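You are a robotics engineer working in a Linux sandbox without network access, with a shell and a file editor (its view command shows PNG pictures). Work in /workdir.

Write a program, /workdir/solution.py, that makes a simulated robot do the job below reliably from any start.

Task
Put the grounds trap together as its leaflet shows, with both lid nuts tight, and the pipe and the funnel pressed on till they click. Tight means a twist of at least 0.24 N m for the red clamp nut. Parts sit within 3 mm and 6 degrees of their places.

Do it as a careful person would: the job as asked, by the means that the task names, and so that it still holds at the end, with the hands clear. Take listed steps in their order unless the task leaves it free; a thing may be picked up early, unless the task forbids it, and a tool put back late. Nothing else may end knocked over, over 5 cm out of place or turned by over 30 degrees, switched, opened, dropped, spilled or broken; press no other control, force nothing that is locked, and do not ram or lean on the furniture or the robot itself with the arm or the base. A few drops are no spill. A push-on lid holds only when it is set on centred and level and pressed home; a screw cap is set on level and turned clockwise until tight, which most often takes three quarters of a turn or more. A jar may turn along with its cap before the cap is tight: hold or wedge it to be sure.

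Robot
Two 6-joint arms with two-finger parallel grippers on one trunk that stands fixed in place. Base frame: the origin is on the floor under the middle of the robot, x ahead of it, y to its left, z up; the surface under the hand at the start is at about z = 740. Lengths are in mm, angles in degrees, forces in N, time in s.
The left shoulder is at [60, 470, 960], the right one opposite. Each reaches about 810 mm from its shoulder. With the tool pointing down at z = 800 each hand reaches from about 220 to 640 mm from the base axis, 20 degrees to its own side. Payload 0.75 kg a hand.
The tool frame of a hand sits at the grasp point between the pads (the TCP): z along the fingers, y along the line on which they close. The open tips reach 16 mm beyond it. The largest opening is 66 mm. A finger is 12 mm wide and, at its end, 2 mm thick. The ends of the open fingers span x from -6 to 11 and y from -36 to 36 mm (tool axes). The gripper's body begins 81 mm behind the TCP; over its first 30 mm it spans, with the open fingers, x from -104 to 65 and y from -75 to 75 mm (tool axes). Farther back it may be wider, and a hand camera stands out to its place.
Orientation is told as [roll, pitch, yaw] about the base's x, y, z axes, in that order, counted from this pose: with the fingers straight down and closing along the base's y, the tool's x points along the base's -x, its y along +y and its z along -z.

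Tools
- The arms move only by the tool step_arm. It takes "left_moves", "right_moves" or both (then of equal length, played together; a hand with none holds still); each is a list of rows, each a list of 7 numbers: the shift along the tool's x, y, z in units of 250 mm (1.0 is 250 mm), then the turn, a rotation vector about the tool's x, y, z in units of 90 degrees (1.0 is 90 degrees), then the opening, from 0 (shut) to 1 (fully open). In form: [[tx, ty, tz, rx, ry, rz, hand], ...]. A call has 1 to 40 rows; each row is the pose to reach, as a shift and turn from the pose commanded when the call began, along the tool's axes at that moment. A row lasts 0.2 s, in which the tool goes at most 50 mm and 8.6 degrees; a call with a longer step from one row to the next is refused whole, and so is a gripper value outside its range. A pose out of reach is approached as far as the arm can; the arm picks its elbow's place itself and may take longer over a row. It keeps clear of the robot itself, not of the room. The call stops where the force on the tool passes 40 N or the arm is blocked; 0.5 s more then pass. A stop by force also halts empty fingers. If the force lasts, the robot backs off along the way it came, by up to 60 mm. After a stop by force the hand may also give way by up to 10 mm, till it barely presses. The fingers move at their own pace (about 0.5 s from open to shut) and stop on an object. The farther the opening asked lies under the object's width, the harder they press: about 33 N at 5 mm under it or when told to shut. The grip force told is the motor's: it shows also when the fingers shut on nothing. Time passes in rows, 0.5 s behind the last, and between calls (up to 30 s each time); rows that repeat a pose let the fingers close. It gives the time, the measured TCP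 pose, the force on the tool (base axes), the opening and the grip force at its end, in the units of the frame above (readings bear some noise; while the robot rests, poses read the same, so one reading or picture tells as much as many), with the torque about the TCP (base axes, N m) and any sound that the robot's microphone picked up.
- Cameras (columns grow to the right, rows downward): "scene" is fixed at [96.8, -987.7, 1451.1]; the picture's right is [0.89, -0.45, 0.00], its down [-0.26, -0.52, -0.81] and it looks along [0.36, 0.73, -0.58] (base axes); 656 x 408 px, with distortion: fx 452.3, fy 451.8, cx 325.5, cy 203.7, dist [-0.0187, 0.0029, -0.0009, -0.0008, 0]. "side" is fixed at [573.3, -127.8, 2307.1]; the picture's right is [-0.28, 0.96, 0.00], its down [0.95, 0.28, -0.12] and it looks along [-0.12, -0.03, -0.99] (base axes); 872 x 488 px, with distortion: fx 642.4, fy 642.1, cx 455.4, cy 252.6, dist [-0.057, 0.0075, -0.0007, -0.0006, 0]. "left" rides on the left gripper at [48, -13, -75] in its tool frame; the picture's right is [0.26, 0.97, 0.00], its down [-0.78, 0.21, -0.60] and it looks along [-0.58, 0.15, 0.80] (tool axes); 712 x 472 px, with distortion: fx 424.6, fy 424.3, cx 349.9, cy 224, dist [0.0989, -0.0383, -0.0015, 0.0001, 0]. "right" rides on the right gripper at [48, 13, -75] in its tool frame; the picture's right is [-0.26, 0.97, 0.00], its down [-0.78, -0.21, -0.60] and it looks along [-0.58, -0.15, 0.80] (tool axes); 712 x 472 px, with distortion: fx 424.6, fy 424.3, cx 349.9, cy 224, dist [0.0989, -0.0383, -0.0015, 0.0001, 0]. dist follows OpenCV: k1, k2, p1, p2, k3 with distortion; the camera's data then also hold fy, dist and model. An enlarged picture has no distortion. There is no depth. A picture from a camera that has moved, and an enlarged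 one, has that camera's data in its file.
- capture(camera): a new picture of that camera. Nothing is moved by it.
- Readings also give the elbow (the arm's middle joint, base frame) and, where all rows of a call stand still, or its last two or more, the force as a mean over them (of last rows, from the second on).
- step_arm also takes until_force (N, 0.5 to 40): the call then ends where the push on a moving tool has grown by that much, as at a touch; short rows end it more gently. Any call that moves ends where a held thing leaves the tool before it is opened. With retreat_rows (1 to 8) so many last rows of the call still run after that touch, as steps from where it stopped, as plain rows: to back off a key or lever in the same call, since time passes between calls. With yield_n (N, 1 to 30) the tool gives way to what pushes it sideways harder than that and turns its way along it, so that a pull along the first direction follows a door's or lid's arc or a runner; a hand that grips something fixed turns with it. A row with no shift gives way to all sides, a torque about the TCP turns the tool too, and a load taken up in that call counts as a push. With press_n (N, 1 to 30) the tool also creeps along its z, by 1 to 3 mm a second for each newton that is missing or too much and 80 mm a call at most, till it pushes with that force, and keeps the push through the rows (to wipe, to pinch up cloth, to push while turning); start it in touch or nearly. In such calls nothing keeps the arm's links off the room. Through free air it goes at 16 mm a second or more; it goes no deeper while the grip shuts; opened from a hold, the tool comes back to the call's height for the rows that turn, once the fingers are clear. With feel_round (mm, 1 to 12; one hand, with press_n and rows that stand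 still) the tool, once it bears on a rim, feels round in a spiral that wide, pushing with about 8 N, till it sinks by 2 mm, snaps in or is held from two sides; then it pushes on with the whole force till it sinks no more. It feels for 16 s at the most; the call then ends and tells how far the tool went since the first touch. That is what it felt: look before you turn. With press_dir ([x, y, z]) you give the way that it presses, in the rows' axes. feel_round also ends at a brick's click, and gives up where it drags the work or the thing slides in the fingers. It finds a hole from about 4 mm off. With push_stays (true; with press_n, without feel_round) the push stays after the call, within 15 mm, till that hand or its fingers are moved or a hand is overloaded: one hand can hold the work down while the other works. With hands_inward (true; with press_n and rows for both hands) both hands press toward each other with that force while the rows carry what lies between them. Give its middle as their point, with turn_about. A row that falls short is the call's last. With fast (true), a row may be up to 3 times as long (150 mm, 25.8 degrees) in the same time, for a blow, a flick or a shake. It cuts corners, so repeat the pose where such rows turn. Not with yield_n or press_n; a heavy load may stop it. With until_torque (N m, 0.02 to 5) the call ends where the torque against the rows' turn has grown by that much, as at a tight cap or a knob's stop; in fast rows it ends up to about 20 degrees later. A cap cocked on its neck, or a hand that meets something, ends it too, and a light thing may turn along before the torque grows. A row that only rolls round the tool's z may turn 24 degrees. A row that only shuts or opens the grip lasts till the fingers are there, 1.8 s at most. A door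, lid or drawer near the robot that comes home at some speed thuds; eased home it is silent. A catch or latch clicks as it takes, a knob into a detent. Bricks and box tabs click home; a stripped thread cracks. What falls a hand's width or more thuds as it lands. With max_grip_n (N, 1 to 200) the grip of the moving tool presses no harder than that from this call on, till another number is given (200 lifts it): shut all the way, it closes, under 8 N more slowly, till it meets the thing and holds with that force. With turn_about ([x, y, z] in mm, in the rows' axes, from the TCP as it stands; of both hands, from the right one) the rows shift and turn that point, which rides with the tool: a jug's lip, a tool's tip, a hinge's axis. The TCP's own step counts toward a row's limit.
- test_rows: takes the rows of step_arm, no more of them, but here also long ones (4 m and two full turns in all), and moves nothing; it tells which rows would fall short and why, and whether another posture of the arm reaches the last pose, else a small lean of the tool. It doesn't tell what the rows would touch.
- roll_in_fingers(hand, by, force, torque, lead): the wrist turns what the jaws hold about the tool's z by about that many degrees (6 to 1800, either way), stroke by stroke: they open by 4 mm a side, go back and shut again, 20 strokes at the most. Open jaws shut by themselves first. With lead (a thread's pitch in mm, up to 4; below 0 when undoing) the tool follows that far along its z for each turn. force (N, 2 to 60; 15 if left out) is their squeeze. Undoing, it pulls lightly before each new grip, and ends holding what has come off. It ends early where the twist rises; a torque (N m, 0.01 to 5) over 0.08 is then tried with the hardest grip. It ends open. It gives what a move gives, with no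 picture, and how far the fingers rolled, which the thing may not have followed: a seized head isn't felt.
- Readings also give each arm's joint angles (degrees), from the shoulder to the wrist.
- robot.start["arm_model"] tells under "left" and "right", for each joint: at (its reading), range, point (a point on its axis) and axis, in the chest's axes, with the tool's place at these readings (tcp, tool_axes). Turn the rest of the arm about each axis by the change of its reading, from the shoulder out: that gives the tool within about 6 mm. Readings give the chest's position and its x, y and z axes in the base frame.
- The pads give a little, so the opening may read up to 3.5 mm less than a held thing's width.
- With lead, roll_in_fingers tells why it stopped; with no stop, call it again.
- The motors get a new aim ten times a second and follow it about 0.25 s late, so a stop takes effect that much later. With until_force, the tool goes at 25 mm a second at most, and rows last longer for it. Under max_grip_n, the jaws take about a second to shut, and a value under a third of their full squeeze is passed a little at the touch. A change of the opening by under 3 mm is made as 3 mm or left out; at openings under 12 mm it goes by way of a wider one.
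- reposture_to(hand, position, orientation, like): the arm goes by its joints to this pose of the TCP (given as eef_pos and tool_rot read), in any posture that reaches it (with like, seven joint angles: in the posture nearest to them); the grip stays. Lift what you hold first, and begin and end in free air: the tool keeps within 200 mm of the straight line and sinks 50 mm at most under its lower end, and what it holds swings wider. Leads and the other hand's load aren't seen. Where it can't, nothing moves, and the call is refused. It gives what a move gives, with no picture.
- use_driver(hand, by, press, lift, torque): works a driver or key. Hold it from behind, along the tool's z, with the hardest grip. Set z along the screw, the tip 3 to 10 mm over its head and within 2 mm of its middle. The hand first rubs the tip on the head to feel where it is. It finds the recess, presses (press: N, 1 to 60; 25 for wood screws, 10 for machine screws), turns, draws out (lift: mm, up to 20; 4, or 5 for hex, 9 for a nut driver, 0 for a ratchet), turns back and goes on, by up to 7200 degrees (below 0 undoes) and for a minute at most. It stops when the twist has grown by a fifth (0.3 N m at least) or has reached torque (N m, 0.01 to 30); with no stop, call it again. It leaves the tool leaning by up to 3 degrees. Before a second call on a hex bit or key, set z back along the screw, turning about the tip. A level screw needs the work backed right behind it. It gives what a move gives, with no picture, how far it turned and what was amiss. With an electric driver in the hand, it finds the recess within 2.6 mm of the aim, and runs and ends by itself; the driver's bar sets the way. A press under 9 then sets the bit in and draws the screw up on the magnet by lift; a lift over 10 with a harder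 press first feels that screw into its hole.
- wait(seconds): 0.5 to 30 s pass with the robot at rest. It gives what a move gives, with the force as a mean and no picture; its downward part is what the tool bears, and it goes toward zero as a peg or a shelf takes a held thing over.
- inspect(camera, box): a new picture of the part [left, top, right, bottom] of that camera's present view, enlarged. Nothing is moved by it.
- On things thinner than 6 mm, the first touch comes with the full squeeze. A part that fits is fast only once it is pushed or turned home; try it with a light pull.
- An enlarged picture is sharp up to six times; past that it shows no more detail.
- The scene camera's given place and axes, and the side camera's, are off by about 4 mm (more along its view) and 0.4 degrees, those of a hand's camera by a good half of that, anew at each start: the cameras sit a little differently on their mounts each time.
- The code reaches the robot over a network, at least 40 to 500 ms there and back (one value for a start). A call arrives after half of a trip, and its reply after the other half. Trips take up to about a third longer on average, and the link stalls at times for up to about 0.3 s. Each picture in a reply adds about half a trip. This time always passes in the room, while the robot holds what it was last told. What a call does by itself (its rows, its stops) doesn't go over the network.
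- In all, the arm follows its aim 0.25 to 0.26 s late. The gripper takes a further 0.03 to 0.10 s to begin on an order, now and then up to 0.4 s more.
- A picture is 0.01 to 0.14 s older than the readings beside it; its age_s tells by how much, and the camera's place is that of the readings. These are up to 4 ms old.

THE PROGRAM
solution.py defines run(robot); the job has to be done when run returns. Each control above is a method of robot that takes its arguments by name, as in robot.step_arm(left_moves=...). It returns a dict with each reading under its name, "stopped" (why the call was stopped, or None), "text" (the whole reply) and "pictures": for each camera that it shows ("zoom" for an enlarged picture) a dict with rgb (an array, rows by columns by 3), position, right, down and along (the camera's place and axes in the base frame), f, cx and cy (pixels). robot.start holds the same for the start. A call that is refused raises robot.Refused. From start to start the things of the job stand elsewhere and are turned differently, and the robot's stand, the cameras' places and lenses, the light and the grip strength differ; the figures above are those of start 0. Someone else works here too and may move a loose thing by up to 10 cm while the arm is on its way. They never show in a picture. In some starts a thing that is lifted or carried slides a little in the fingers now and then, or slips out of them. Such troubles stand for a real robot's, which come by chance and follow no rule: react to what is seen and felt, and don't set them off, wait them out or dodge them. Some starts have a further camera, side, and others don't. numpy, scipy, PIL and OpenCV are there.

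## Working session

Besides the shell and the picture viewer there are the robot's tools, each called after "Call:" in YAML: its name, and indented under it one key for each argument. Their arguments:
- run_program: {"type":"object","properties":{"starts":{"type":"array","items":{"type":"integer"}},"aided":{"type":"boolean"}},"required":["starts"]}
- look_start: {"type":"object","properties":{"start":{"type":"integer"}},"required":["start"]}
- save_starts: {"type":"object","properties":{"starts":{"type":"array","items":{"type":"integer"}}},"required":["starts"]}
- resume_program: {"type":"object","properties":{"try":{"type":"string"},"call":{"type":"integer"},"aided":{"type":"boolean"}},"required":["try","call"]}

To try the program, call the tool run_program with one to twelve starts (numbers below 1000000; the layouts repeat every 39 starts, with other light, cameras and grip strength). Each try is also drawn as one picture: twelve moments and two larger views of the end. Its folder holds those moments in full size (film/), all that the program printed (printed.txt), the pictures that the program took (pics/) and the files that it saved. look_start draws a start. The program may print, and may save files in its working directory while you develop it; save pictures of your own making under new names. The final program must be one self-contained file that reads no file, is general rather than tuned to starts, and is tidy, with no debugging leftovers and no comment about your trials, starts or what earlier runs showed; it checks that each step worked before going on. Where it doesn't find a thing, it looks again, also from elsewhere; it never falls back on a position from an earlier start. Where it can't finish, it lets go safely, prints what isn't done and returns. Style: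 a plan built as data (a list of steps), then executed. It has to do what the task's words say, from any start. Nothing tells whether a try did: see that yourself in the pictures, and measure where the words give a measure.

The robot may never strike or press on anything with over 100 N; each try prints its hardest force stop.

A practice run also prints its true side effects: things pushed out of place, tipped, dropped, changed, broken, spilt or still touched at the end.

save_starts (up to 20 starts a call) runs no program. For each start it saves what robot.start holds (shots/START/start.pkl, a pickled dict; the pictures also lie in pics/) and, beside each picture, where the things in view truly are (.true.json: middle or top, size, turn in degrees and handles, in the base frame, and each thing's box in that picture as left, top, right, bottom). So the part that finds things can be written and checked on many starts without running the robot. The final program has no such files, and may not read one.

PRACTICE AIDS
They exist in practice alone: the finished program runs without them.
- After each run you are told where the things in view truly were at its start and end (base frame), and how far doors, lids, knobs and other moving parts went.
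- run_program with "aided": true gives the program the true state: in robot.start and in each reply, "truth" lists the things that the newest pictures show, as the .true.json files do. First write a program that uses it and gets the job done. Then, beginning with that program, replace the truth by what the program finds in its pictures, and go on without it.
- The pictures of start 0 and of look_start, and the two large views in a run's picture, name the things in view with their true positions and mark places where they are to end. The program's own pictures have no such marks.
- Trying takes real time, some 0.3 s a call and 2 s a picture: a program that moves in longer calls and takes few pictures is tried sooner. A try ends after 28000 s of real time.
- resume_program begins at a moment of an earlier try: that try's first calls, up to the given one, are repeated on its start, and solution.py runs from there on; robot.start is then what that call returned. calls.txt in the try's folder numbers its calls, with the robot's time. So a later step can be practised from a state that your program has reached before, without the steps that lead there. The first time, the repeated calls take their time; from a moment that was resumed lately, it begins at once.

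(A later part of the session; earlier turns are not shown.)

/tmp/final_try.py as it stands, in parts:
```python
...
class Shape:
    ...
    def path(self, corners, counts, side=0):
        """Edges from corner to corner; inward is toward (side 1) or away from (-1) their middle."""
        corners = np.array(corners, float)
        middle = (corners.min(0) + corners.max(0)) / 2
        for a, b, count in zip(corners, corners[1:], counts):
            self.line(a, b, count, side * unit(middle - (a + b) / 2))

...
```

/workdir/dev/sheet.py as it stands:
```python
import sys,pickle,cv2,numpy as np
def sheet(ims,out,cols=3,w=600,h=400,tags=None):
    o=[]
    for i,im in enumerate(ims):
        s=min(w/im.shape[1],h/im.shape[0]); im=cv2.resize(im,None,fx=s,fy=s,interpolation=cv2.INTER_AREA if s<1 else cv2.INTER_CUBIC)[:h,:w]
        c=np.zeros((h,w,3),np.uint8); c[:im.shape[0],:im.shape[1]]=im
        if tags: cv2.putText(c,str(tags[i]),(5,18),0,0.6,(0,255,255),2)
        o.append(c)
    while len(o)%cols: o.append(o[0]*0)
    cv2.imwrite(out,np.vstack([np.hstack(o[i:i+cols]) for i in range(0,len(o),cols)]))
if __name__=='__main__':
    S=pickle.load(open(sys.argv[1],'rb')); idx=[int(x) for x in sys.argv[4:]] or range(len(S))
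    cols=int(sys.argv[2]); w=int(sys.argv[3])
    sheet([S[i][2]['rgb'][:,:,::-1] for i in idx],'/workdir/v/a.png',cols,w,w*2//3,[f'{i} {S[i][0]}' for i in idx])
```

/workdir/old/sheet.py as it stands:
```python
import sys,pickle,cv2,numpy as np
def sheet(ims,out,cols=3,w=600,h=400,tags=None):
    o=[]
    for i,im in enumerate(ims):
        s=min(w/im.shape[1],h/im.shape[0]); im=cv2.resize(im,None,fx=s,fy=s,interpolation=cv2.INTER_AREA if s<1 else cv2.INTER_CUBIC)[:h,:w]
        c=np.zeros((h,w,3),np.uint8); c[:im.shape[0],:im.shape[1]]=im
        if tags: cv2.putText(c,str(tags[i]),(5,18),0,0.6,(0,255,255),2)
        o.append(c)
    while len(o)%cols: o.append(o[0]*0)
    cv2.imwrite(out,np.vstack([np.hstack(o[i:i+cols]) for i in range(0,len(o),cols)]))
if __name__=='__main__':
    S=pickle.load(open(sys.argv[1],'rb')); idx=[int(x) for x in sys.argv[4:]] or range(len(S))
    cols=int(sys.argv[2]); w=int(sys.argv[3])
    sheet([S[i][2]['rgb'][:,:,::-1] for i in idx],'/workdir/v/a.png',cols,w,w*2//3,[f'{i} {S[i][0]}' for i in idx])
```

```bash
cd /workdir && cat src/j_hand.py
```

```text
# ----------------------------------------------------------------------------------------------
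# Picking and placing; a hold is an arm with one of a part's grips, and costs say how awkward it is
# ----------------------------------------------------------------------------------------------

STANDOFF, LIFT, MARGIN, REGRIP = 65.0, 40.0, 18.0, 8.0


def backed(T, distance):
    """A tool pose, or many, drawn back along the fingers."""
    return T @ pose(-Z * distance)


def reach_costs(arm, poses, lift):
    """How awkward each tool pose is to reach, to back off from and to lift from; infinite where it can't be."""
    costs, upright = np.full(poses.shape[:-2], np.inf), poses[..., 2, 2] < -0.38
    some = poses[upright]
    spare = arm.joints_for(np.array([some, backed(some, STANDOFF), pose(Z * lift) @ some]))[1].min(0)
    lean = np.degrees(np.arccos(np.minimum(-some[:, 2, 2], 1)))
    costs[upright] = lean / 10 + np.select([spare > 0, spare > -18], [8 / (1 + np.abs(spare) / 8), 40 - spare], np.inf)
    return costs


def room_costs(cell, arm, opening, poses, solids):
    """How cramped the hand is at each tool pose, on its way there, and on its way up from there."""
    around = np.array([poses, backed(poses, 30), backed(poses, STANDOFF), pose(Z * LIFT) @ poses])
    room = cell.hand_clearance(arm, around, opening, solids, table=False).reshape(around.shape[:-2]).min(0)
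    lowest = poses[..., 2, 3] + (poses[..., 2, :3] @ arm.hand_points(opening).T).min(-1)
    return np.where((room < 2) | (lowest < TABLE - 2), np.inf, 40 / np.maximum(room, 2) + 3 * np.maximum(TABLE + 2.5 - lowest, 0))


def tool_costs(cell, arm, opening, poses, lift, solids):
    costs = reach_costs(arm, poses, lift)
    good = np.isfinite(costs)
    if good.any():
        costs[good] += room_costs(cell, arm, opening, poses[good], solids)
    return costs


def grip_costs(cell, part, T, lift=LIFT, solids=None):
    """The cost of each arm, grip and turn for a part at pose T."""
    poses = T @ part.turns[None] @ part.grips[:, None]
    solids = cell.solids(part) if solids is None else solids
    return np.array([tool_costs(cell, arm, part.opening, poses, lift, solids) for arm in cell.arms.values()])


def rough_costs(cell, part, poses, lift=LIFT, seat=None):
    """The cost of each hold for a part at each of many poses, by reach and by the room at a seat in the tank."""
    holds, costs = part.turns[None, ::len(part.turns) // 12 or 1] @ part.grips[:, None], []
    for arm in cell.arms.values():
        room = np.zeros(holds.shape[:2])
        if seat is not None:
            key = arm.name, seat.tobytes()
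            if key not in part.rooms:
                part.rooms[key] = room_costs(cell, arm, part.opening, cell.tank.T @ seat @ holds, [cell.tank])
            room = for_fitting(part, part.rooms[key].T).T
        each, good = np.full((len(poses), *room.shape), np.inf), np.isfinite(room)
        each[:, good] = reach_costs(arm, np.array(poses)[:, None] @ holds[good], lift) + room[good]
        costs.append(each.min(2))
    return np.stack(costs, 1)


def fitting_costs(cell, part, tanks):
    """The cost of each hold for fitting a part, with the tank at each of many poses."""
    return np.min([rough_costs(cell, part, tanks @ seat, part.entry + 25, seat) for seat in part.seats], axis=0)


def for_fitting(part, costs):
    """A nut can only be turned in a grip along its axis."""
    if 'nut' in part.name:
        costs[..., 1:] = np.inf
    return costs


def seat_costs(cell, part):
    """The cost of each hold for fitting a part."""
    costs = [grip_costs(cell, part, cell.seat(part, seat), part.entry + 15).min(2) for seat in part.seats]
    return for_fitting(part, np.min(costs, axis=0))


def come_to(cell, arm, part, hold, doubt):
    """Bring the open hand before a part and look at it, from farther off if need be; tells if it lies as was thought."""
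    planned, edge_on, arm.asked = part.T @ hold, 'baffle' in part.name, OPEN
    if not edge_on:
        cell.travel(arm, arm.joints_for(backed(planned, STANDOFF))[0])
    cell.beliefs.loosen(part, doubt)
    seen = not edge_on and part in cell.look([arm.name], [part])
    if not seen:
        cell.park(arm.other)
        cell.watch(arm, [part], anew=not edge_on)
        if part not in cell.look([arm.name], [part], part.corners()):
            raise Missing(part)
    if norm(gap(planned, part.T @ hold)[0]) > 15:
        return False
    if not seen:
        cell.travel(arm, arm.joints_for(backed(part.T @ hold, STANDOFF))[0])
    return True


def take(cell, part, onward):
    """Pick a part up so that it can go on; onward holds the later cost of each hold. Tells whether that worked."""
    part.refresh()
    costs = grip_costs(cell, part, part.T) + onward[..., None]
    if np.isinf(costs.min()):
        raise Trouble(f'no way to grip the {part.name}')
    side, grip, turn = np.unravel_index((costs + cell.whim * cell.dice.random(costs.shape)).argmin(), costs.shape)
    arm, hold = list(cell.arms.values())[side], part.turns[turn] @ part.grips[grip]
    lean = 2 * ('baffle' in part.name)
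    if not come_to(cell, arm, part, hold, np.array([2.2, 2.2, 0, lean, lean, 1]) * (not part.holder)):
        return False
    grasp, arm.asked = part.T @ hold, part.opening
    arm.move(backed(grasp, 32), tolerance=2.5)
    arm.move(grasp, step=8, tolerance=1.2)
    arm.grip(0)
    dbg('grasp', part.name, arm.name, grip, turn, 'miss', np.r_[gap(grasp, arm.tool())], 'open', arm.opening, 'cost %.1f' % costs.min())
    if abs(arm.opening + 1 - part.width) > 4:
        arm.grip(part.opening)
        arm.move(backed(grasp, STANDOFF))
        raise Missing(part)
    off = inv(arm.tool()) @ grasp
    in_hand = pose(off[:3, 3] * (1, 0, 1), rot(Y * rotvec(off)[1])) @ inv(part.grips[grip])
    rise = LIFT + (part.entry if part.holder else 0)
    part.taken_from = part.taken_from if part.holder else part.T
    part.put(in_hand, [0.8, 0.4, 0.8, 0.6, 1.2, 0.6], holder=arm, pivot=part.grips[grip][:3, 3])
    arm.held = part
    arm.move(shifted(arm.tool(), Z * rise), step=8)
    return True


def draw_back(arm, distance=STANDOFF):
    arm.follow(arm.path_to(backed(arm.tool(), distance), 8), free=False)
    arm.resync()


def release(arm):
    if norm(arm.force) > 5:
        arm.ease()
    arm.held.refresh()
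    arm.grip(arm.held.opening)
    arm.held = None


def put_down(cell, arm, T):
    """Set the part in a hand down at T or a turn of it."""
    part = arm.held
    poses, hover = T @ part.turns @ inv(part.value), 28 if 'baffle' in part.name else 10
    goal = poses[tool_costs(cell, arm, part.opening, poses, LIFT, cell.solids()).argmin()]
    cell.travel(arm, arm.joints_for(shifted(goal, Z * LIFT))[0])
    arm.move(shifted(goal, Z * hover), step=10, tolerance=2.5)
    arm.feel(shifted(goal, -Z * 2), 1.5, 8)
    dbg('put down', arm.reply['stopped'] is not None, np.r_[gap(goal, arm.tool())], 'F', arm.force)
    placed = goal @ part.value
    release(arm)
    may_roll = abs(placed[2, 2]) < 0.5
    part.rest(shifted(placed, (part.T - placed)[:3, 3] * (1, 1, 0)), 7 if may_roll else 2)
    draw_back(arm)


def room_for_tank(poses, points):
    """The distance of each point from the tank, as a filled box with its lugs, at each of the poses."""
    x, y = np.abs((points[:, :2] - poses[:, None, :2, 3]) @ poses[:, :2, :2]).transpose(2, 0, 1)
    return np.minimum(*(np.hypot(np.maximum(x - length, 0), np.maximum(y - width, 0)) for length, width in ((140, 85), (172, 18))))


def free_spots(cell, part, way):
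    """Poses in which a part could rest on the table, and how far each is from a way of the tank."""
    step = 25 if norm(part.high) < 60 else 35
    places = np.array([(x, y, TABLE) for x in range(225, 640, step) for y in range(-640, 720, step)], float)
    layings = part.layings(45 if part.high[0] < 100 else 20)
    spots = np.array([shifted(laying, place) for place in places[cell.on_bench(places)] for laying in layings])
    spots = spots[cell.on_bench(placed(spots, part.points), 12).all(1)]
    spots = spots[cell.clearance(placed(spots, part.points), cell.solids(part), table=False) > 20]
    room = np.full(len(spots), np.inf)
    for T in way:
        clear = room > MARGIN
        gaps = room_for_tank(T[None], placed(spots[clear], part.points).reshape(-1, 3))
        room[clear] = np.minimum(room[clear], gaps.reshape(-1, len(part.points)).min(1))
    return spots, room


def regripped(goal, costs):
    """What each hold costs on to goal, if the part may be set down and gripped anew at spots with these costs."""
    for _ in range(3 * bool(len(costs))):
        goal = np.minimum(goal, (costs + (costs + goal).min((1, 2), keepdims=True)).min(0) + REGRIP)
    return goal


def stopover(cell, part, now, goal, way=()):
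    """The spot on the table that is next on the best way from the holds of now to those of goal, and its costs.

    If the tank is to slide along a way, the part has to rest once where it is clear of that.
    """
    slid = cell.trap_at(way[-1]) if len(way) else []
    spots, room = free_spots(cell, part, way)
    clear = room > MARGIN + 6
    far = (np.linalg.norm(spots[:, :3, 3] - part.T[:3, 3], axis=1) / 200 + np.clip(7 - room / 12, 0, 5))[:, None, None]
    costs, checked = rough_costs(cell, part, spots) + 3.5, set()
    for _ in range(200 if clear.any() else 0):
        rest = (costs + regripped(goal, costs[clear])).min((1, 2))
        aside = (costs + rest[:, None, None])[clear].min(0) + REGRIP
        rest = np.where(clear, rest, (costs + regripped(aside, costs)).min((1, 2)))
        totals = (now + costs + far).min((1, 2)) + rest
        best = totals.argmin()
        if np.isinf(totals[best]):
            break
        if best in checked:
            return spots[best], costs[best]
        costs[best] = grip_costs(cell, part, spots[best], solids=cell.solids(part) + slid * int(clear[best])).min(2)
        checked.add(best)
    return None


def pair_nuts(cell, tank):
    """Give each nut the stud on its own side, with the tank at a pose."""
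    one, other = cell.parts['first nut'], cell.parts['second nut']
    sides = (one.centre() - other.centre())[1] * (tank @ (one.seats[0] - other.seats[0]))[1, 3]
    if sides < 0 and not one.holder and not other.holder:
        one.seats, other.seats = other.seats, one.seats


def holder_of(cell, part):
    return next((arm for arm in cell.arms.values() if arm.held is part), None)


def move_on(cell, part, goal, way=()):
    """Take a part to its next stopover; tells whether there is one."""
    stop = stopover(cell, part, grip_costs(cell, part, part.T).min(2), goal, way)
    dbg('stopover', part.name, part.centre(), stop and (apply(stop[0], part.middle), stop[0][:3, 2]))
    if stop and take(cell, part, stop[1]):
        put_down(cell, holder_of(cell, part), stop[0])
    return bool(stop)


def loose_parts(cell):
    return [part for part in cell.known() if part is not cell.tank and not part.holder and 'baffle' not in part.name]


def hemmed_parts(cell):
    """The loose parts that no hand could take even if the other loose ones were gone."""
    loose = loose_parts(cell)
    return [part for part in loose if np.isinf(grip_costs(cell, part, part.T, solids=cell.solids(*loose)).min())]


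def make_room(cell, part):
    """Move aside a loose part that lies close to another, as if the tank were to come there; tells if there was one."""
    here = [flat(*part.centre()[:2], TABLE, 90)]
    return any(other is not part and room_for_tank(np.array(here), apply(other.T, other.points)).min() == 0
               and move_on(cell, other, seat_costs(cell, other), here)
               for other in sorted(loose_parts(cell), key=lambda other: norm(other.centre() - part.centre())))


def fetch(cell, part):
    """Get a part into a hand that can fit it, setting it down on the way as often as that takes."""
    for _ in range(9):
        part.refresh()
        goal = seat_costs(cell, part)
        if np.isfinite(grip_costs(cell, part, part.T).min(2) + goal).any():
            if take(cell, part, goal):
                return holder_of(cell, part)
        elif part in hemmed_parts(cell) or not (move_on(cell, part, goal) or make_room(cell, part)):
            break
    raise Trouble(f'the {part.name} cannot be brought into a good grip')
```

```bash
cd /workdir && cat > /tmp/ps.py <<'E'
import sys,glob,cv2
sys.path.insert(0,'/workdir/dev')
from sheet import sheet
run=glob.glob('/workdir/runs/'+sys.argv[1])[0]; cols=int(sys.argv[2]); w=int(sys.argv[3])
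fs=[glob.glob(f'{run}/pics/{int(n):03d}_*.png')[0] for n in sys.argv[4:]]
sheet([cv2.imread(f) for f in fs],'/workdir/v/a.png',cols,w,w*2//3,[f.split('/')[-1] for f in fs])
E
python3 /tmp/ps.py 045_start2059 3 560 491 505 506 508 509 513 514 516 517
```

```text
(no output)
```

View /workdir/v/a.png

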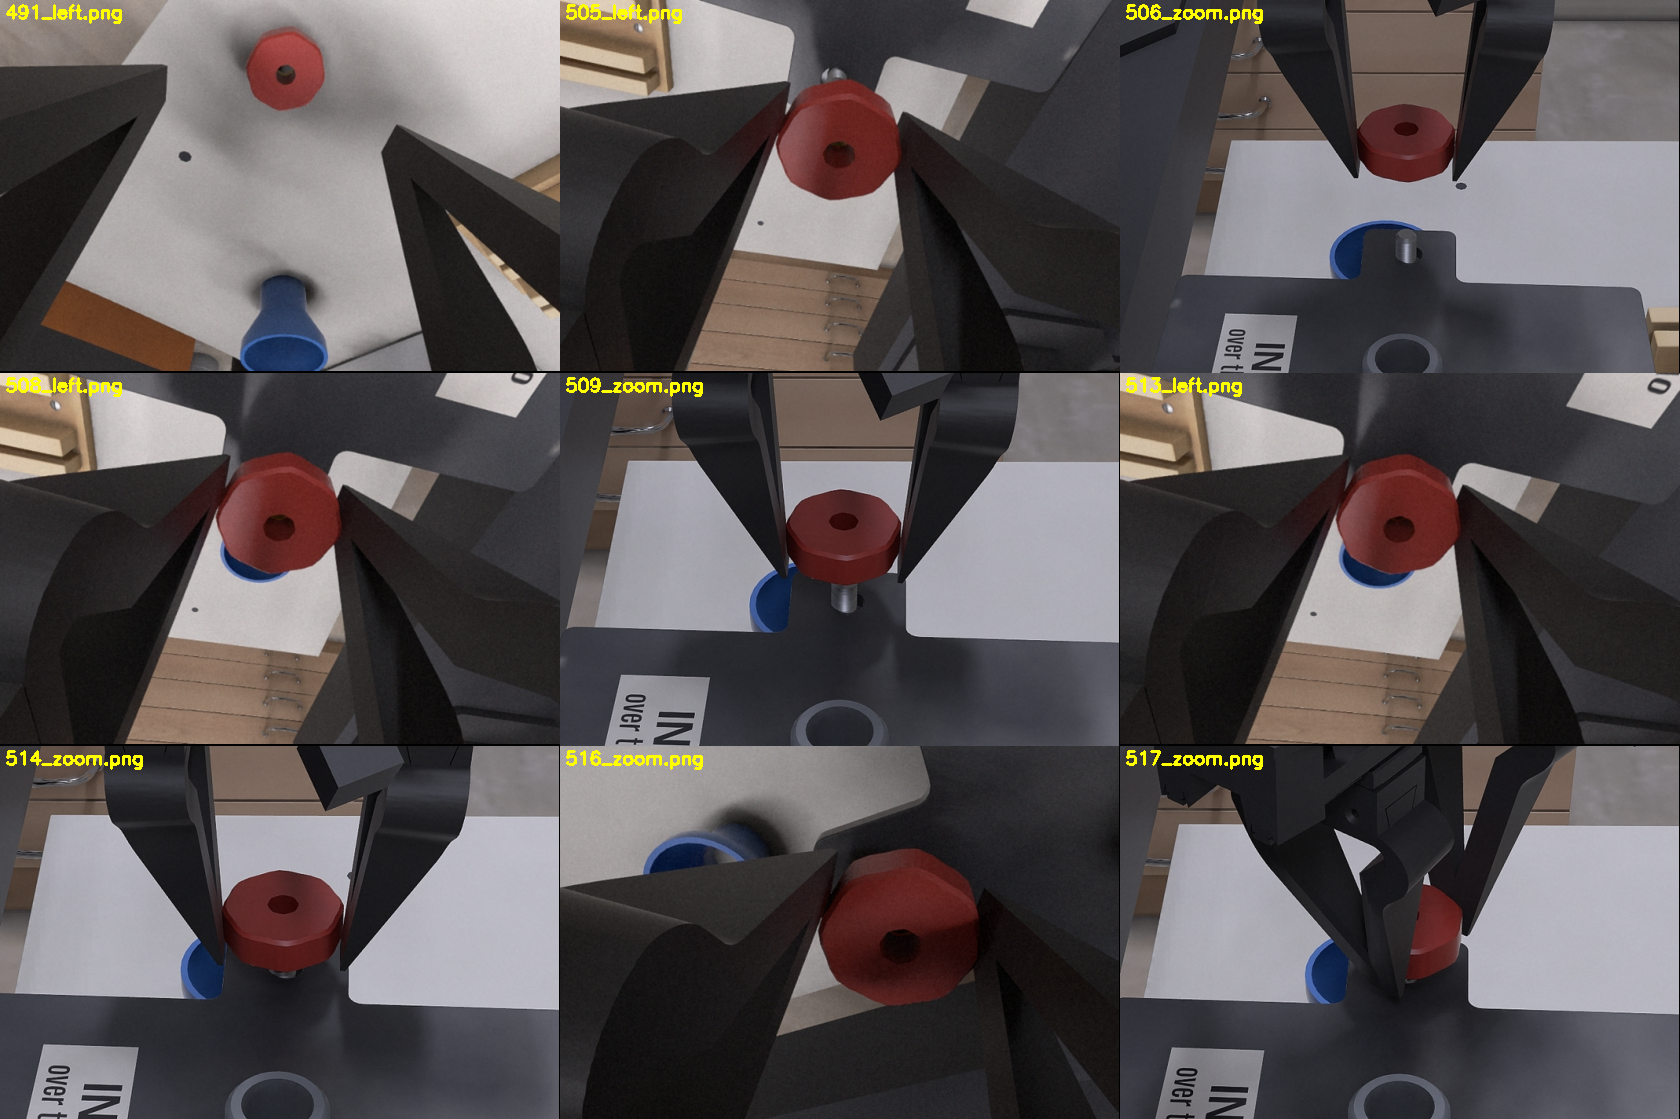

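```bash
cd /workdir && python3 /tmp/ps.py 045_start2059 3 560 548 560 562 564 566 568 570 573 575; sed -n 500,512p runs/045_start2059/calls.txt
```

```text
500 1469.7 s capture
501 1472.2 s step_arm
502 1474.7 s step_arm
503 1476.8 s step_arm
504 1479.7 s step_arm
505 1483.9 s step_arm
506 1486.5 s step_arm
507 1488.0 s step_arm
508 1491.2 s step_arm
509 1492.5 s reposture_to
510 1496.0 s step_arm
511 1496.5 s capture
512 1499.9 s step_arm
```

View /workdir/v/a.png

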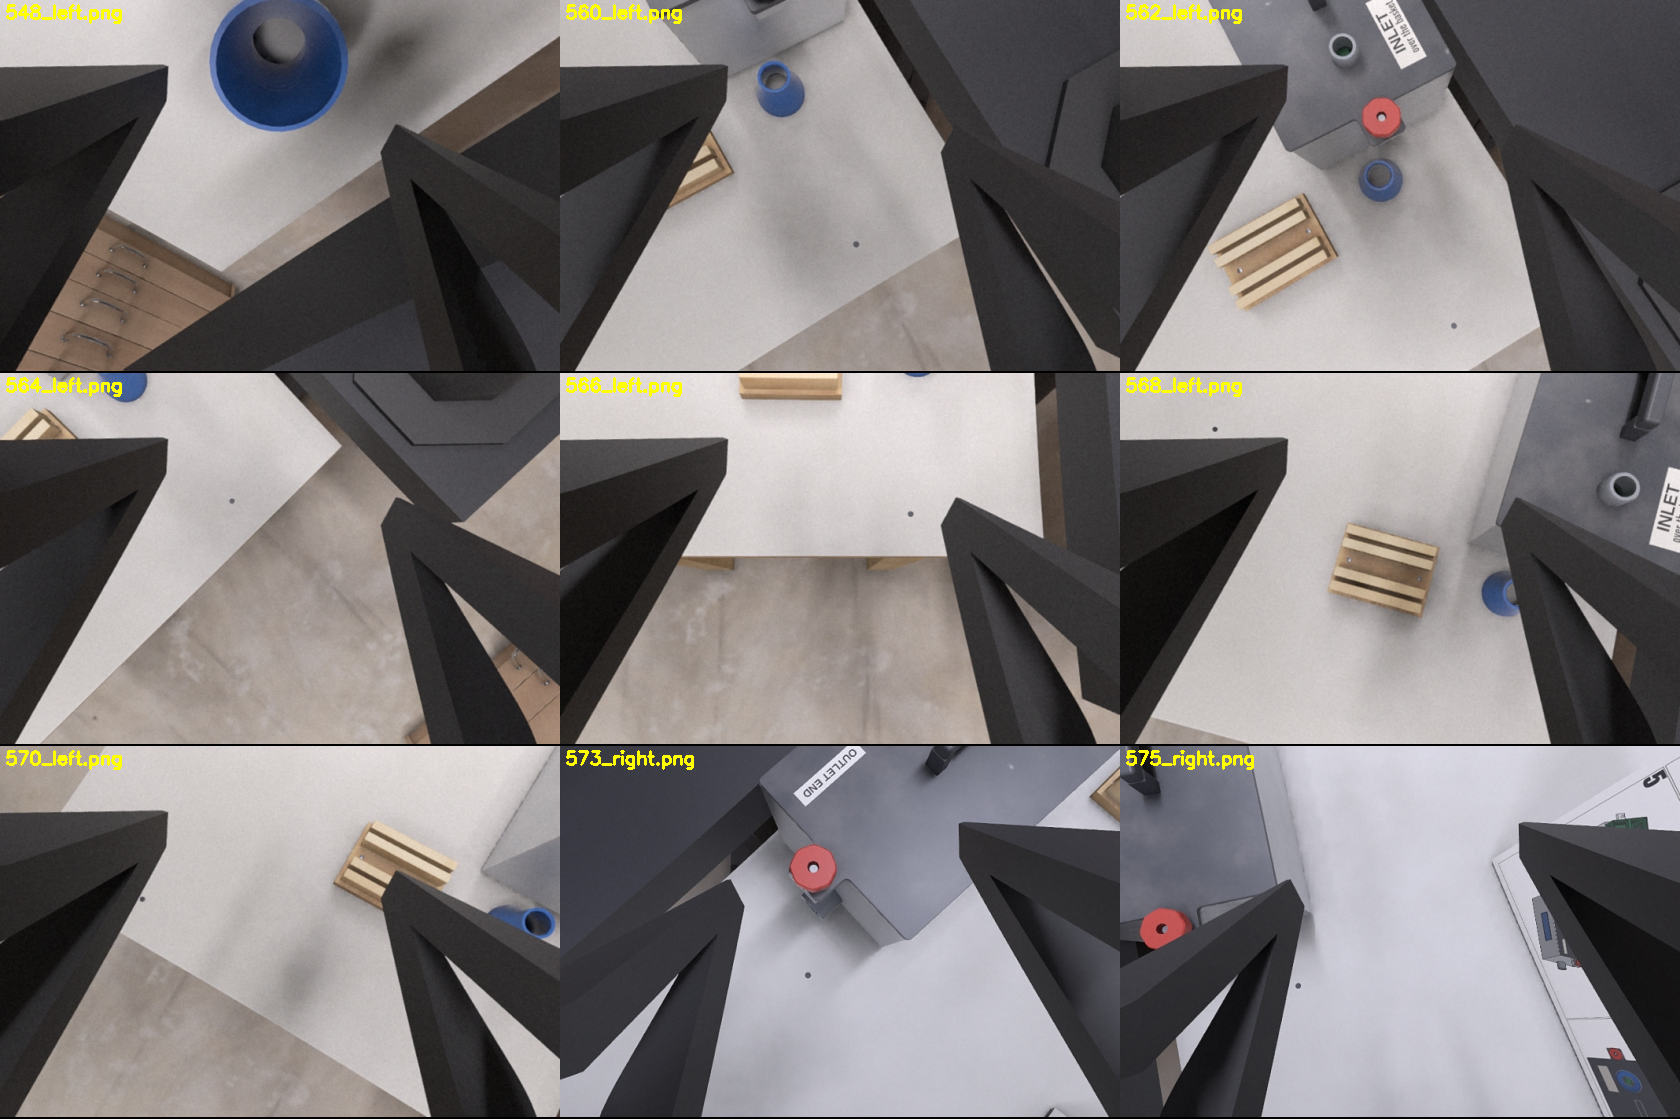

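```bash
cd /workdir && ls runs/045_start2062/look | tr '\n' ' ' | cut -c1-900; echo; cat dev/lk.py; grep 'white' runs/045_start2062/dbg.txt | head -20 | cut -c1-150
```

```text
012.jpg 012.pkl 014.jpg 014.pkl 017.jpg 017.pkl 021.jpg 021.pkl 024.jpg 024.pkl 026.jpg 026.pkl 066.jpg 066.pkl 077.jpg 077.pkl 090.jpg 090.pkl 104.jpg 104.pkl 113.jpg 113.pkl 115.jpg 115.pkl 126.jpg 126.pkl 129.jpg 129.pkl 162.jpg 162.pkl 176.jpg 176.pkl 186.jpg 186.pkl 189.jpg 189.pkl 204.jpg 204.pkl 215.jpg 215.pkl 218.jpg 218.pkl 230.jpg 230.pkl 233.jpg 233.pkl 244.jpg 244.pkl 247.jpg 247.pkl 250.jpg 250.pkl 253.jpg 253.pkl 256.jpg 256.pkl 259.jpg 259.pkl 268.jpg 268.pkl 271.jpg 271.pkl 274.jpg 274.pkl 277.jpg 277.pkl 280.jpg 280.pkl 283.jpg 283.pkl 288.jpg 288.pkl 291.jpg 291.pkl 294.jpg 294.pkl 297.jpg 297.pkl 300.jpg 300.pkl 303.jpg 303.pkl 311.jpg 311.pkl 314.jpg 314.pkl 317.jpg 317.pkl 320.jpg 320.pkl 323.jpg 323.pkl 326.jpg 326.pkl 349.jpg 349.pkl 

import sys,glob,cv2,numpy as np
# lk.py RUN n1 n2 ... : sheet of look overlays
run=sys.argv[1]; ims=[]
for n in sys.argv[2:]:
    im=cv2.imread(glob.glob(f'/workdir/runs/{run}*/look/{int(n):03d}.jpg')[0])
    for k in range(im.shape[1]//712):
        c=im[:,712*k:712*k+712].copy(); cv2.putText(c,n,(5,20),0,0.7,(0,255,255),2); ims.append(c)
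cols=2 if len(ims)>1 else 1
if len(ims)>4: cols=3; ims=[cv2.resize(i,(534,354),interpolation=cv2.INTER_AREA) for i in ims]
while len(ims)%cols: ims.append(ims[0]*0)
cv2.imwrite('/workdir/v/a.png',np.vstack([np.hstack(ims[i:i+cols]) for i in range(0,len(ims),cols)]))
[61]   try white baffle [410.9 352. ] 90 match 0.85 seen 675
[61]   try white baffle [410.9 463.9] 90 match 0.00 seen 357
[201] == checkpoint step (<function set_in at 0x7f21d95a9940>, 'white baffle') t=539 pics 43
[204] look 0.3s white  0.51(699) d3.9/3.9
[208] grasp white baffle left 0 1 miss [ 0.8 -0.1 -0.7  0.1  0.   0. ] open 12.2 cost 4.0
[209] == checkpoint holding white baffle t=560 pics 44
[215] look 1.0s tank 0.67(964),0.69(2428) d1.3/0.2 | white  0.00(101),0.53(980) d7.2/1.9
[218] look 0.3s tank 0.66(1048),0.70(2397) d0.2/0.0 | white  0.00(114),0.50(954) d0.4/0.2
[224] lowered white baffle [  0.1  -0.7 111.3  -0.4  -0.2   0.2] F [ 2.7 -3.6  3.2] TRUE [-13.   29.2 183. ] yaw 0.0 tilt 7.0
[230] look 0.8s tank 0.67(1103),0.71(2360) d0.1/0.0 | white  0.47(114),0.52(894) d13.0/6.9
[233] look 0.2s tank 0.69(685),0.70(2334) d0.2/0.0 | white  0.54(90),0.53(884) d0.3/0.1
[237] lowered white baffle [-7.3 -1.5 75.  -0.2  0.4 -0.1] F [-2.4  2.6 -1.5] TRUE [-10.4  38.1 171. ] yaw 0.0 tilt 40.0
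[244] look 0.7s tank 0.68(694),0.70(2384) d0.2/0.0 | white  0.00(90),0.00(972) d0.2/0.0
[247] look 0.6s tank 0.68(698),0.69(2348) d0.1/0.0 | white  0.00(90),0.00(877) d0.1/0.0
[250] look 0.8s tank 0.69(697),0.71(2423) d0.0/0.0 | white  0.00(90),0.00(965) d0.1/0.0
[253] look 0.8s tank 0.67(686),0.71(2360) d0.0/0.0 | white  0.00(90),0.00(880) d0.1/0.0
[256] look 0.7s tank 0.69(686),0.71(2434) d0.0/0.0 | white  0.00(90),0.00(965) d0.1/0.0
[259] look 0.8s tank 0.67(686),0.70(2346) d0.0/0.0 | white  0.00(90),0.00(875) d0.0/0.0
[260] TROUBLE Trouble('the white baffle could not be seen over its seat') 
[260] == checkpoint holding white baffle t=646 pics 64
```

```bash
cd /workdir && cat src/e_belief.py | sed -n 60,220p; sed -n 60,161p src/c_parts.py
```

```text
class Beliefs:
    """All that is estimated, with its covariance P, and the ways to correct it by pictures."""

    def __init__(self):
        self.blocks, self.P, self.moved = [], np.zeros((0, 0)), np.zeros(0)
        self.chance = np.random.default_rng(0)

    def add(self, block, spread):
        block.slot = slice(len(self.P), len(self.P) + len(spread))
        self.blocks.append(block)
        self.P, self.moved = np.pad(self.P, (0, len(spread))), np.pad(self.moved, (0, len(spread)))
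        self.reset(block, spread)

    def no_twist(self):
        return np.zeros((6, len(self.P)))

    def reset(self, block, spread, keep=0.0):
        """Keep only a share of what ties a block to the others, and add to its doubt."""
        self.P = self.P.copy()
        self.P[block.slot] *= keep
        self.P[:, block.slot] *= keep
        self.P[block.slot, block.slot] += np.diag(np.square(spread))

    def loosen(self, block, spread):
        self.reset(block, spread, 1.0)

    def save(self):
        return self.P, self.moved, [block.value for block in self.blocks]

    def restore(self, saved):
        self.P, self.moved, values = saved
        for block, value in zip(self.blocks, values):
            block.value = value

    @staticmethod
    def relative(J, other, point):
        """Shift and turn, about point, of one thing against another for a change in each belief."""
        return twists(-point) @ (J - other)

    def doubt(self, body, other, point):
        """Standard deviation of body's shift and turn against other, about point."""
        G = self.relative(body.locate()[1], other.locate()[1], point)
        return np.sqrt(np.maximum(np.diag(G @ self.P @ G.T), 0))

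    def _step(self, pulls, origin):
        """One Gauss-Newton step on pulls, with P as the covariance about origin; gives the surprise."""
        rows, Hs, gs = [], [], []
        for trace, (H, g) in pulls:
            sight = trace.centre - trace.view.eye()
            floor = np.diag(np.repeat([0.7, 0.15] if trace.view.stale else [0.12, 0.04], 3) ** 2)
            floor[:3, :3] += np.outer(sight, sight) * 0.002 ** 2
            soften = np.linalg.inv(np.eye(6) + H @ floor)
            rows.append(self.relative(trace.body.J, trace.view.J, trace.centre))
            Hs.append(soften @ H)
            gs.append(soften @ g)
        G, H, done = np.vstack(rows), block_diag(*Hs), self.moved - origin
        PG = self.P @ G.T
        gain = np.linalg.inv(np.eye(len(H)) + H @ G @ PG)
        strain = gain @ (np.concatenate(gs) + H @ G @ done)
        step = PG @ strain - done
        self.moved = self.moved + step
        for block in self.blocks:
            block.nudge(step[block.slot])
        for item in {item for trace, _ in pulls for item in (trace.view, trace.body)}:
            item.refresh()
        self._gained = PG, gain @ H
        return float(strain @ G @ PG @ strain)

    def _fit(self, pairs, screens, reaches, origin):
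        """Lay the bodies' edges on those of the views; gives the last traces and the surprise."""
        traces, surprise = [], 0.0
        for reach in reaches:
            traces = [trace for trace in (Trace(view, body, screens) for view, body in pairs) if trace.seen > 15]
            if not traces:
                return [], 0.0
            for trace in traces:
                trace.search(reach)
            for narrow in (0.6, 0.5, 0.4, 0.33, 0.25, 0.25):
                surprise = self._step([(trace, trace.pull(narrow)) for trace in traces], origin)
        PG, weight = self._gained
        self.P = self.P - PG @ ((weight + weight.T) / 2) @ PG.T
        return traces, surprise

    def _guesses(self, trace, count):
        """Likely shifts and turns of a body in a view, and the reach (mm) that a fit from them needs."""
        G = self.relative(trace.body.J, trace.view.J, trace.centre)
        cover = G @ self.P @ G.T + 1e-6 * np.eye(6)
        some = np.arange(0, len(trace.points), len(trace.points) // 160 + 1)
        flow, scale = trace.flow()[some], float(np.median(trace.scale))
        slide = flow.mean(0)
        wander = slide @ cover @ slide.T
        bend = np.sqrt(np.einsum('nij,jk,nik->n', flow - slide, cover, flow - slide).mean())
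        far = np.sqrt(np.linalg.eigvalsh(wander)[-1])
        if max(far, bend) < max(0.7 * scale, 1.2):
            return [np.zeros(6)], 2.5
        blur = int(np.clip(max(far / 5, bend / 4, scale * 0.7), 1, 8))
        span = int(min(3.2 * far, 220) / blur) + 2
        shifts = np.stack(np.meshgrid(*[np.arange(-span, span + 1) * blur] * 2), -1)
        follow = cover @ slide.T @ np.linalg.inv(wander)
        unlikely = np.einsum('abi,ij,abj->ab', shifts, np.linalg.inv(wander + blur ** 2 * np.eye(2)), shifts)
        shapes = self.chance.multivariate_normal(np.zeros(6), cover, int(np.clip(8 * (bend / blur) ** 2, 1, 60)))
        shapes[0], found = 0, []
        for twist in shapes - shapes @ (follow @ slide).T:
            moved = shifted(turned(trace.body.T, twist[3:], trace.centre), twist[:3])
            pixels = trace.view.project(apply(moved, trace.points[some]))
            score = trace.view.sweep(pixels, trace.normals[some], trace.lengths[some], span, blur) - 0.006 * unlikely
            for _ in range(count):
                v, u = np.unravel_index(score.argmax(), score.shape)
                found.append((score[v, u], pixels + shifts[v, u] - trace.pixels[some]))
                score[max(v - 2, 0):v + 3, max(u - 2, 0):u + 3] = -np.inf
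        ways = []
        for _, way in sorted(found, key=lambda entry: -entry[0]):
            if len(ways) < count and all(np.abs(way - other).mean() > 1.5 * blur for other in ways):
                ways.append(way)
        A = flow.reshape(-1, 6)
        solver = np.linalg.solve(A.T @ A + len(A) * 0.1 * blur ** 2 * np.linalg.inv(cover), A.T)
        return [solver @ way.ravel() for way in ways], float(np.clip(2.5 * blur / scale, 3, 12))

    def lock(self, view, body, screens, count=3):
        """Look for a body in a view, about where it is believed to be; gives the match if found, else 0."""
        for item in (view, body, *screens):
            item.refresh()
        trace = Trace(view, body, screens)
        if trace.seen < body.least:
            return 0.0
        start = best = self.save()
        merit, match = -np.inf, 0.0
        guesses, reach = self._guesses(trace, count)
        for twist in guesses:
            firm = np.diag([1e2] * 6)
            self._step([(trace, (firm, firm @ twist))], start[1])
            for screen in screens:
                screen.refresh()
            traces, surprise = self._fit([(view, body)], screens, sorted({reach, 2.5, 1.2}, reverse=True), start[1])
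            if traces and traces[0].seen >= body.least and surprise < 45:
                share = traces[0].match()
                if share > body.enough and share - 0.004 * surprise > merit:
                    merit, match, best = share - 0.004 * surprise, share, self.save()
            self.restore(start)
            view.refresh()
            body.refresh()
        self.restore(best)
        for item in (view, body, *screens):
            item.refresh()
        return match

    def observe(self, views, bodies, screens):
        """Correct the beliefs by the views; gives the match of each view and body that agree."""
        P, origin = self.P, self.moved
        matches = {(view, body): self.lock(view, body, screens) for body in bodies
                   for view in sorted(views, key=lambda view: -Trace(view, body, screens).seen)}
        matches = {pair: match for pair, match in matches.items() if match}
        if len(matches) > 1:
            locked, self.P = self.save(), P
            if not self._fit(list(matches), screens, (2, 1.2), origin)[0]:
                self.restore(locked)
        for item in (*views, *screens):
            item.refresh()
        return matches
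            edge((-139, a * 86, z), (139, a * 86, z), 30, -a * Y)
            edge((a * 171, -16, z), (a * 171, 16, z), 5, -a * X)
            for b in (-1, 1):
                edge((a * 141, b * 21, z), (a * 141, b * 83, z), 9, -a * X)
                edge((a * 144, b * 18.4, z), (a * 168, b * 18.4, z), 5, -b * Y)
        shape.ring(a * STUD_X, 0, 5, 5, 10)
        shape.box((a * 25, a * 35.5), (-6.3, 6.3), (0, 35.8))
        for x, y in itertools.product((25, 35.5), (-6.4, 6.4)):
            shape.line((a * x, y, 5), (a * x, y, 23), 3)
        shape.brow((-35, a * 6.1, 35.7), (35, a * 6.1, 35.7), 12, -a * Y)
        shape.line((-25, a * 6.1, 23.3), (25, a * 6.1, 23.3), 8)
    shape.ring(INLET_X, 0, INLET_TOP, 11.5, 16)
    shape.ring(INLET_X, 0, INLET_TOP, 8.5, 14, 1)
    shape.cone(INLET_X, 0, 5, 12.9, 16, 12.9, 3)
    shape.cone(INLET_X, 0, 16, 12.9, INLET_TOP, 11.5, 2)
    shape.rectangle(-120, -50, -65.1, -38.7, 5, 12, 6, -1)
    shape.rectangle(62.7, 127, -59.2, -44.7, 5, 12, 4, -1)
    return shape


def basket_shape():
    shape = Shape((0, -1, 0))
    shape.rectangle(-52, 52, -77, 77, 80, 14, 20, 1)
    shape.rectangle(-49, 49, -74, 74, 80, 14, 20)
    shape.rectangle(-52, 52, -77, 77, 0, 10, 14, 1)
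    shape.box((-52, 52), (-77, 77), (0, 3))
    shape.box((-52, 52), (-6.1, 6.1), (63.4, 79))
    for a in (-1, 1):
        shape.box((a * 49, a * 52), (-77, 77), (0, 80))
        shape.box((-52, 52), (a * 74, a * 77), (0, 80))
        for b, z in ((-1, 63.4), (1, 79)):
            shape.line((a * 52, b * 77, 0), (a * 52, b * 77, 80), 8)
            shape.line((-49, a * 6.1, z), (49, a * 6.1, z), 12)
    return shape


def baffle_shape(slotted):
    shape = Shape((0, 0, 0) if slotted else (0, 1, 1))
    shape.box((-2, 2), (-81, 81), (0, 102))
    shape.box((-6, 6), (-30, 30), (102, 119))
    for a in (-1, 1):
        def on_face(x, *corners):
            return [(a * x, y, z) for y, z in corners]
        shape.path(on_face(2, (-30, 102), (-81, 102), (-81, 0), (81, 0), (81, 102), (30, 102)), [8, 16, 22 * slotted, 16, 8], 1)
        shape.path(on_face(5.7, (-30, 102), (-30, 118.7), (30, 118.7), (30, 102)), [4, 9, 4], 1)
        shape.line((-5.5, a * 30, 118.7), (5.5, a * 30, 118.7), 2)
        if slotted:
            for middle, side in itertools.product(range(-60, 61, 12), (-2, 2)):
                shape.path(on_face(2, (middle + side, 22), (middle + side, 85)), [2])
        else:
            shape.path(on_face(2, (-81, 0), (-38.5, 0), (-38.5, 26), (38.5, 26), (38.5, 0), (81, 0)), [6, 4, 10, 4, 6])
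    return shape


def pipe_shape():
    shape = Shape((1, 0, 0))
    for z in (0, 70):
        shape.ring(0, 0, z, 19.3, 28)
        shape.ring(0, 0, z, 16.4, 22, -1)
        shape.cone(0, 0, z, 16.4, z, 19.3)
    shape.cone(0, 0, 0, 19.5, 70, 19.5, 16)
    return shape


def funnel_shape():
    shape = Shape((0, -0.5, -1))
    shape.ring(0, 0, 50, 27.9, 32, 1)
    shape.ring(0, 0, 50, 25.3, 28)
    shape.ring(0, 0, 0, 16.6, 20, 1)
    shape.ring(0, 0, 1.2, 13.3, 20, -1)
    shape.cone(0, 0, 1.2, 13.4, 20, 13.4)
    shape.cone(0, 0, 0, 16.6, 20, 16.6, 5, 1)
    shape.cone(0, 0, 20, 16.6, 45, 27.9, 6, 1)
    shape.cone(0, 0, 45, 27.9, 50, 27.9, 2, 1)
    return shape


def nut_shape():
    shape = Shape((0, 1, 0))
    shape.ring(0, 0, 15.5, 16.2, 30, 1)
    shape.ring(0, 0, 5.5, 16.4, 30, 1)
    shape.ring(0, 0, 16, 4.15, 16)
    shape.cone(0, 0, 5.7, 16.55, 15, 16.55, 4, 1)
    shape.cone(0, 0, 0, 8, 5.7, 8)
    shape.cone(0, 0, 15.4, 4.3, 15.4, 15.9)
    return shape


def leaflet_shape():
    """The leaflet's board, which leans back from its foot along x: its outline, its grid and its dark pictures."""
    shape, slope = Shape((-1, 0, 0)), np.array([X, rot(X * 60) @ Y])
    lines = [[(-210, 0), (-210, 305), (210, 305), (210, 0), (-210, 0)], [(0, 8.5), (0, 96)]]
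    lines += [[(-202, v), (202, v)] for v in (8.5, 96, 185, 273.5)] + [[(u, 96), (u, 273.5)] for u in (-101, 0, 101)]
    pictures = [[(44, 12), (157, 12), (157, 80.5), (44, 80.5)], [(-71, 162), (-19.5, 148), (-30.5, 126), (-82, 140.5)],
                [(-129.5, 89.5), (-58, 70), (-58, 34), (-73.5, 13.5), (-145, 34), (-145, 59.5)],
                [(-174, 251), (-116.5, 236), (-116.5, 206.5), (-129.5, 189), (-187.5, 205.5), (-187.5, 227.5)]]
    for corners, side in [(line, 0) for line in lines] + [(picture + picture[:1], 1) for picture in pictures]:
        lengths = np.linalg.norm(np.diff(corners, axis=0), axis=1)
        shape.path(np.array(corners) @ slope, (lengths / (8 if side else 20)).astype(int), side)
    for top in np.linspace(33, 264, 8):
        shape.box((-232, 232), (1 + top * np.tan(np.radians(30)), 215), (0, top))
    return shape
```

```bash
cd /workdir && python3 dev/lk.py 045_start2062 204 215 218 && python3 - <<'E'
import cv2
a=cv2.imread('/workdir/v/a.png'); print(a.shape)
E
```

```text
(708, 1602, 3)
```

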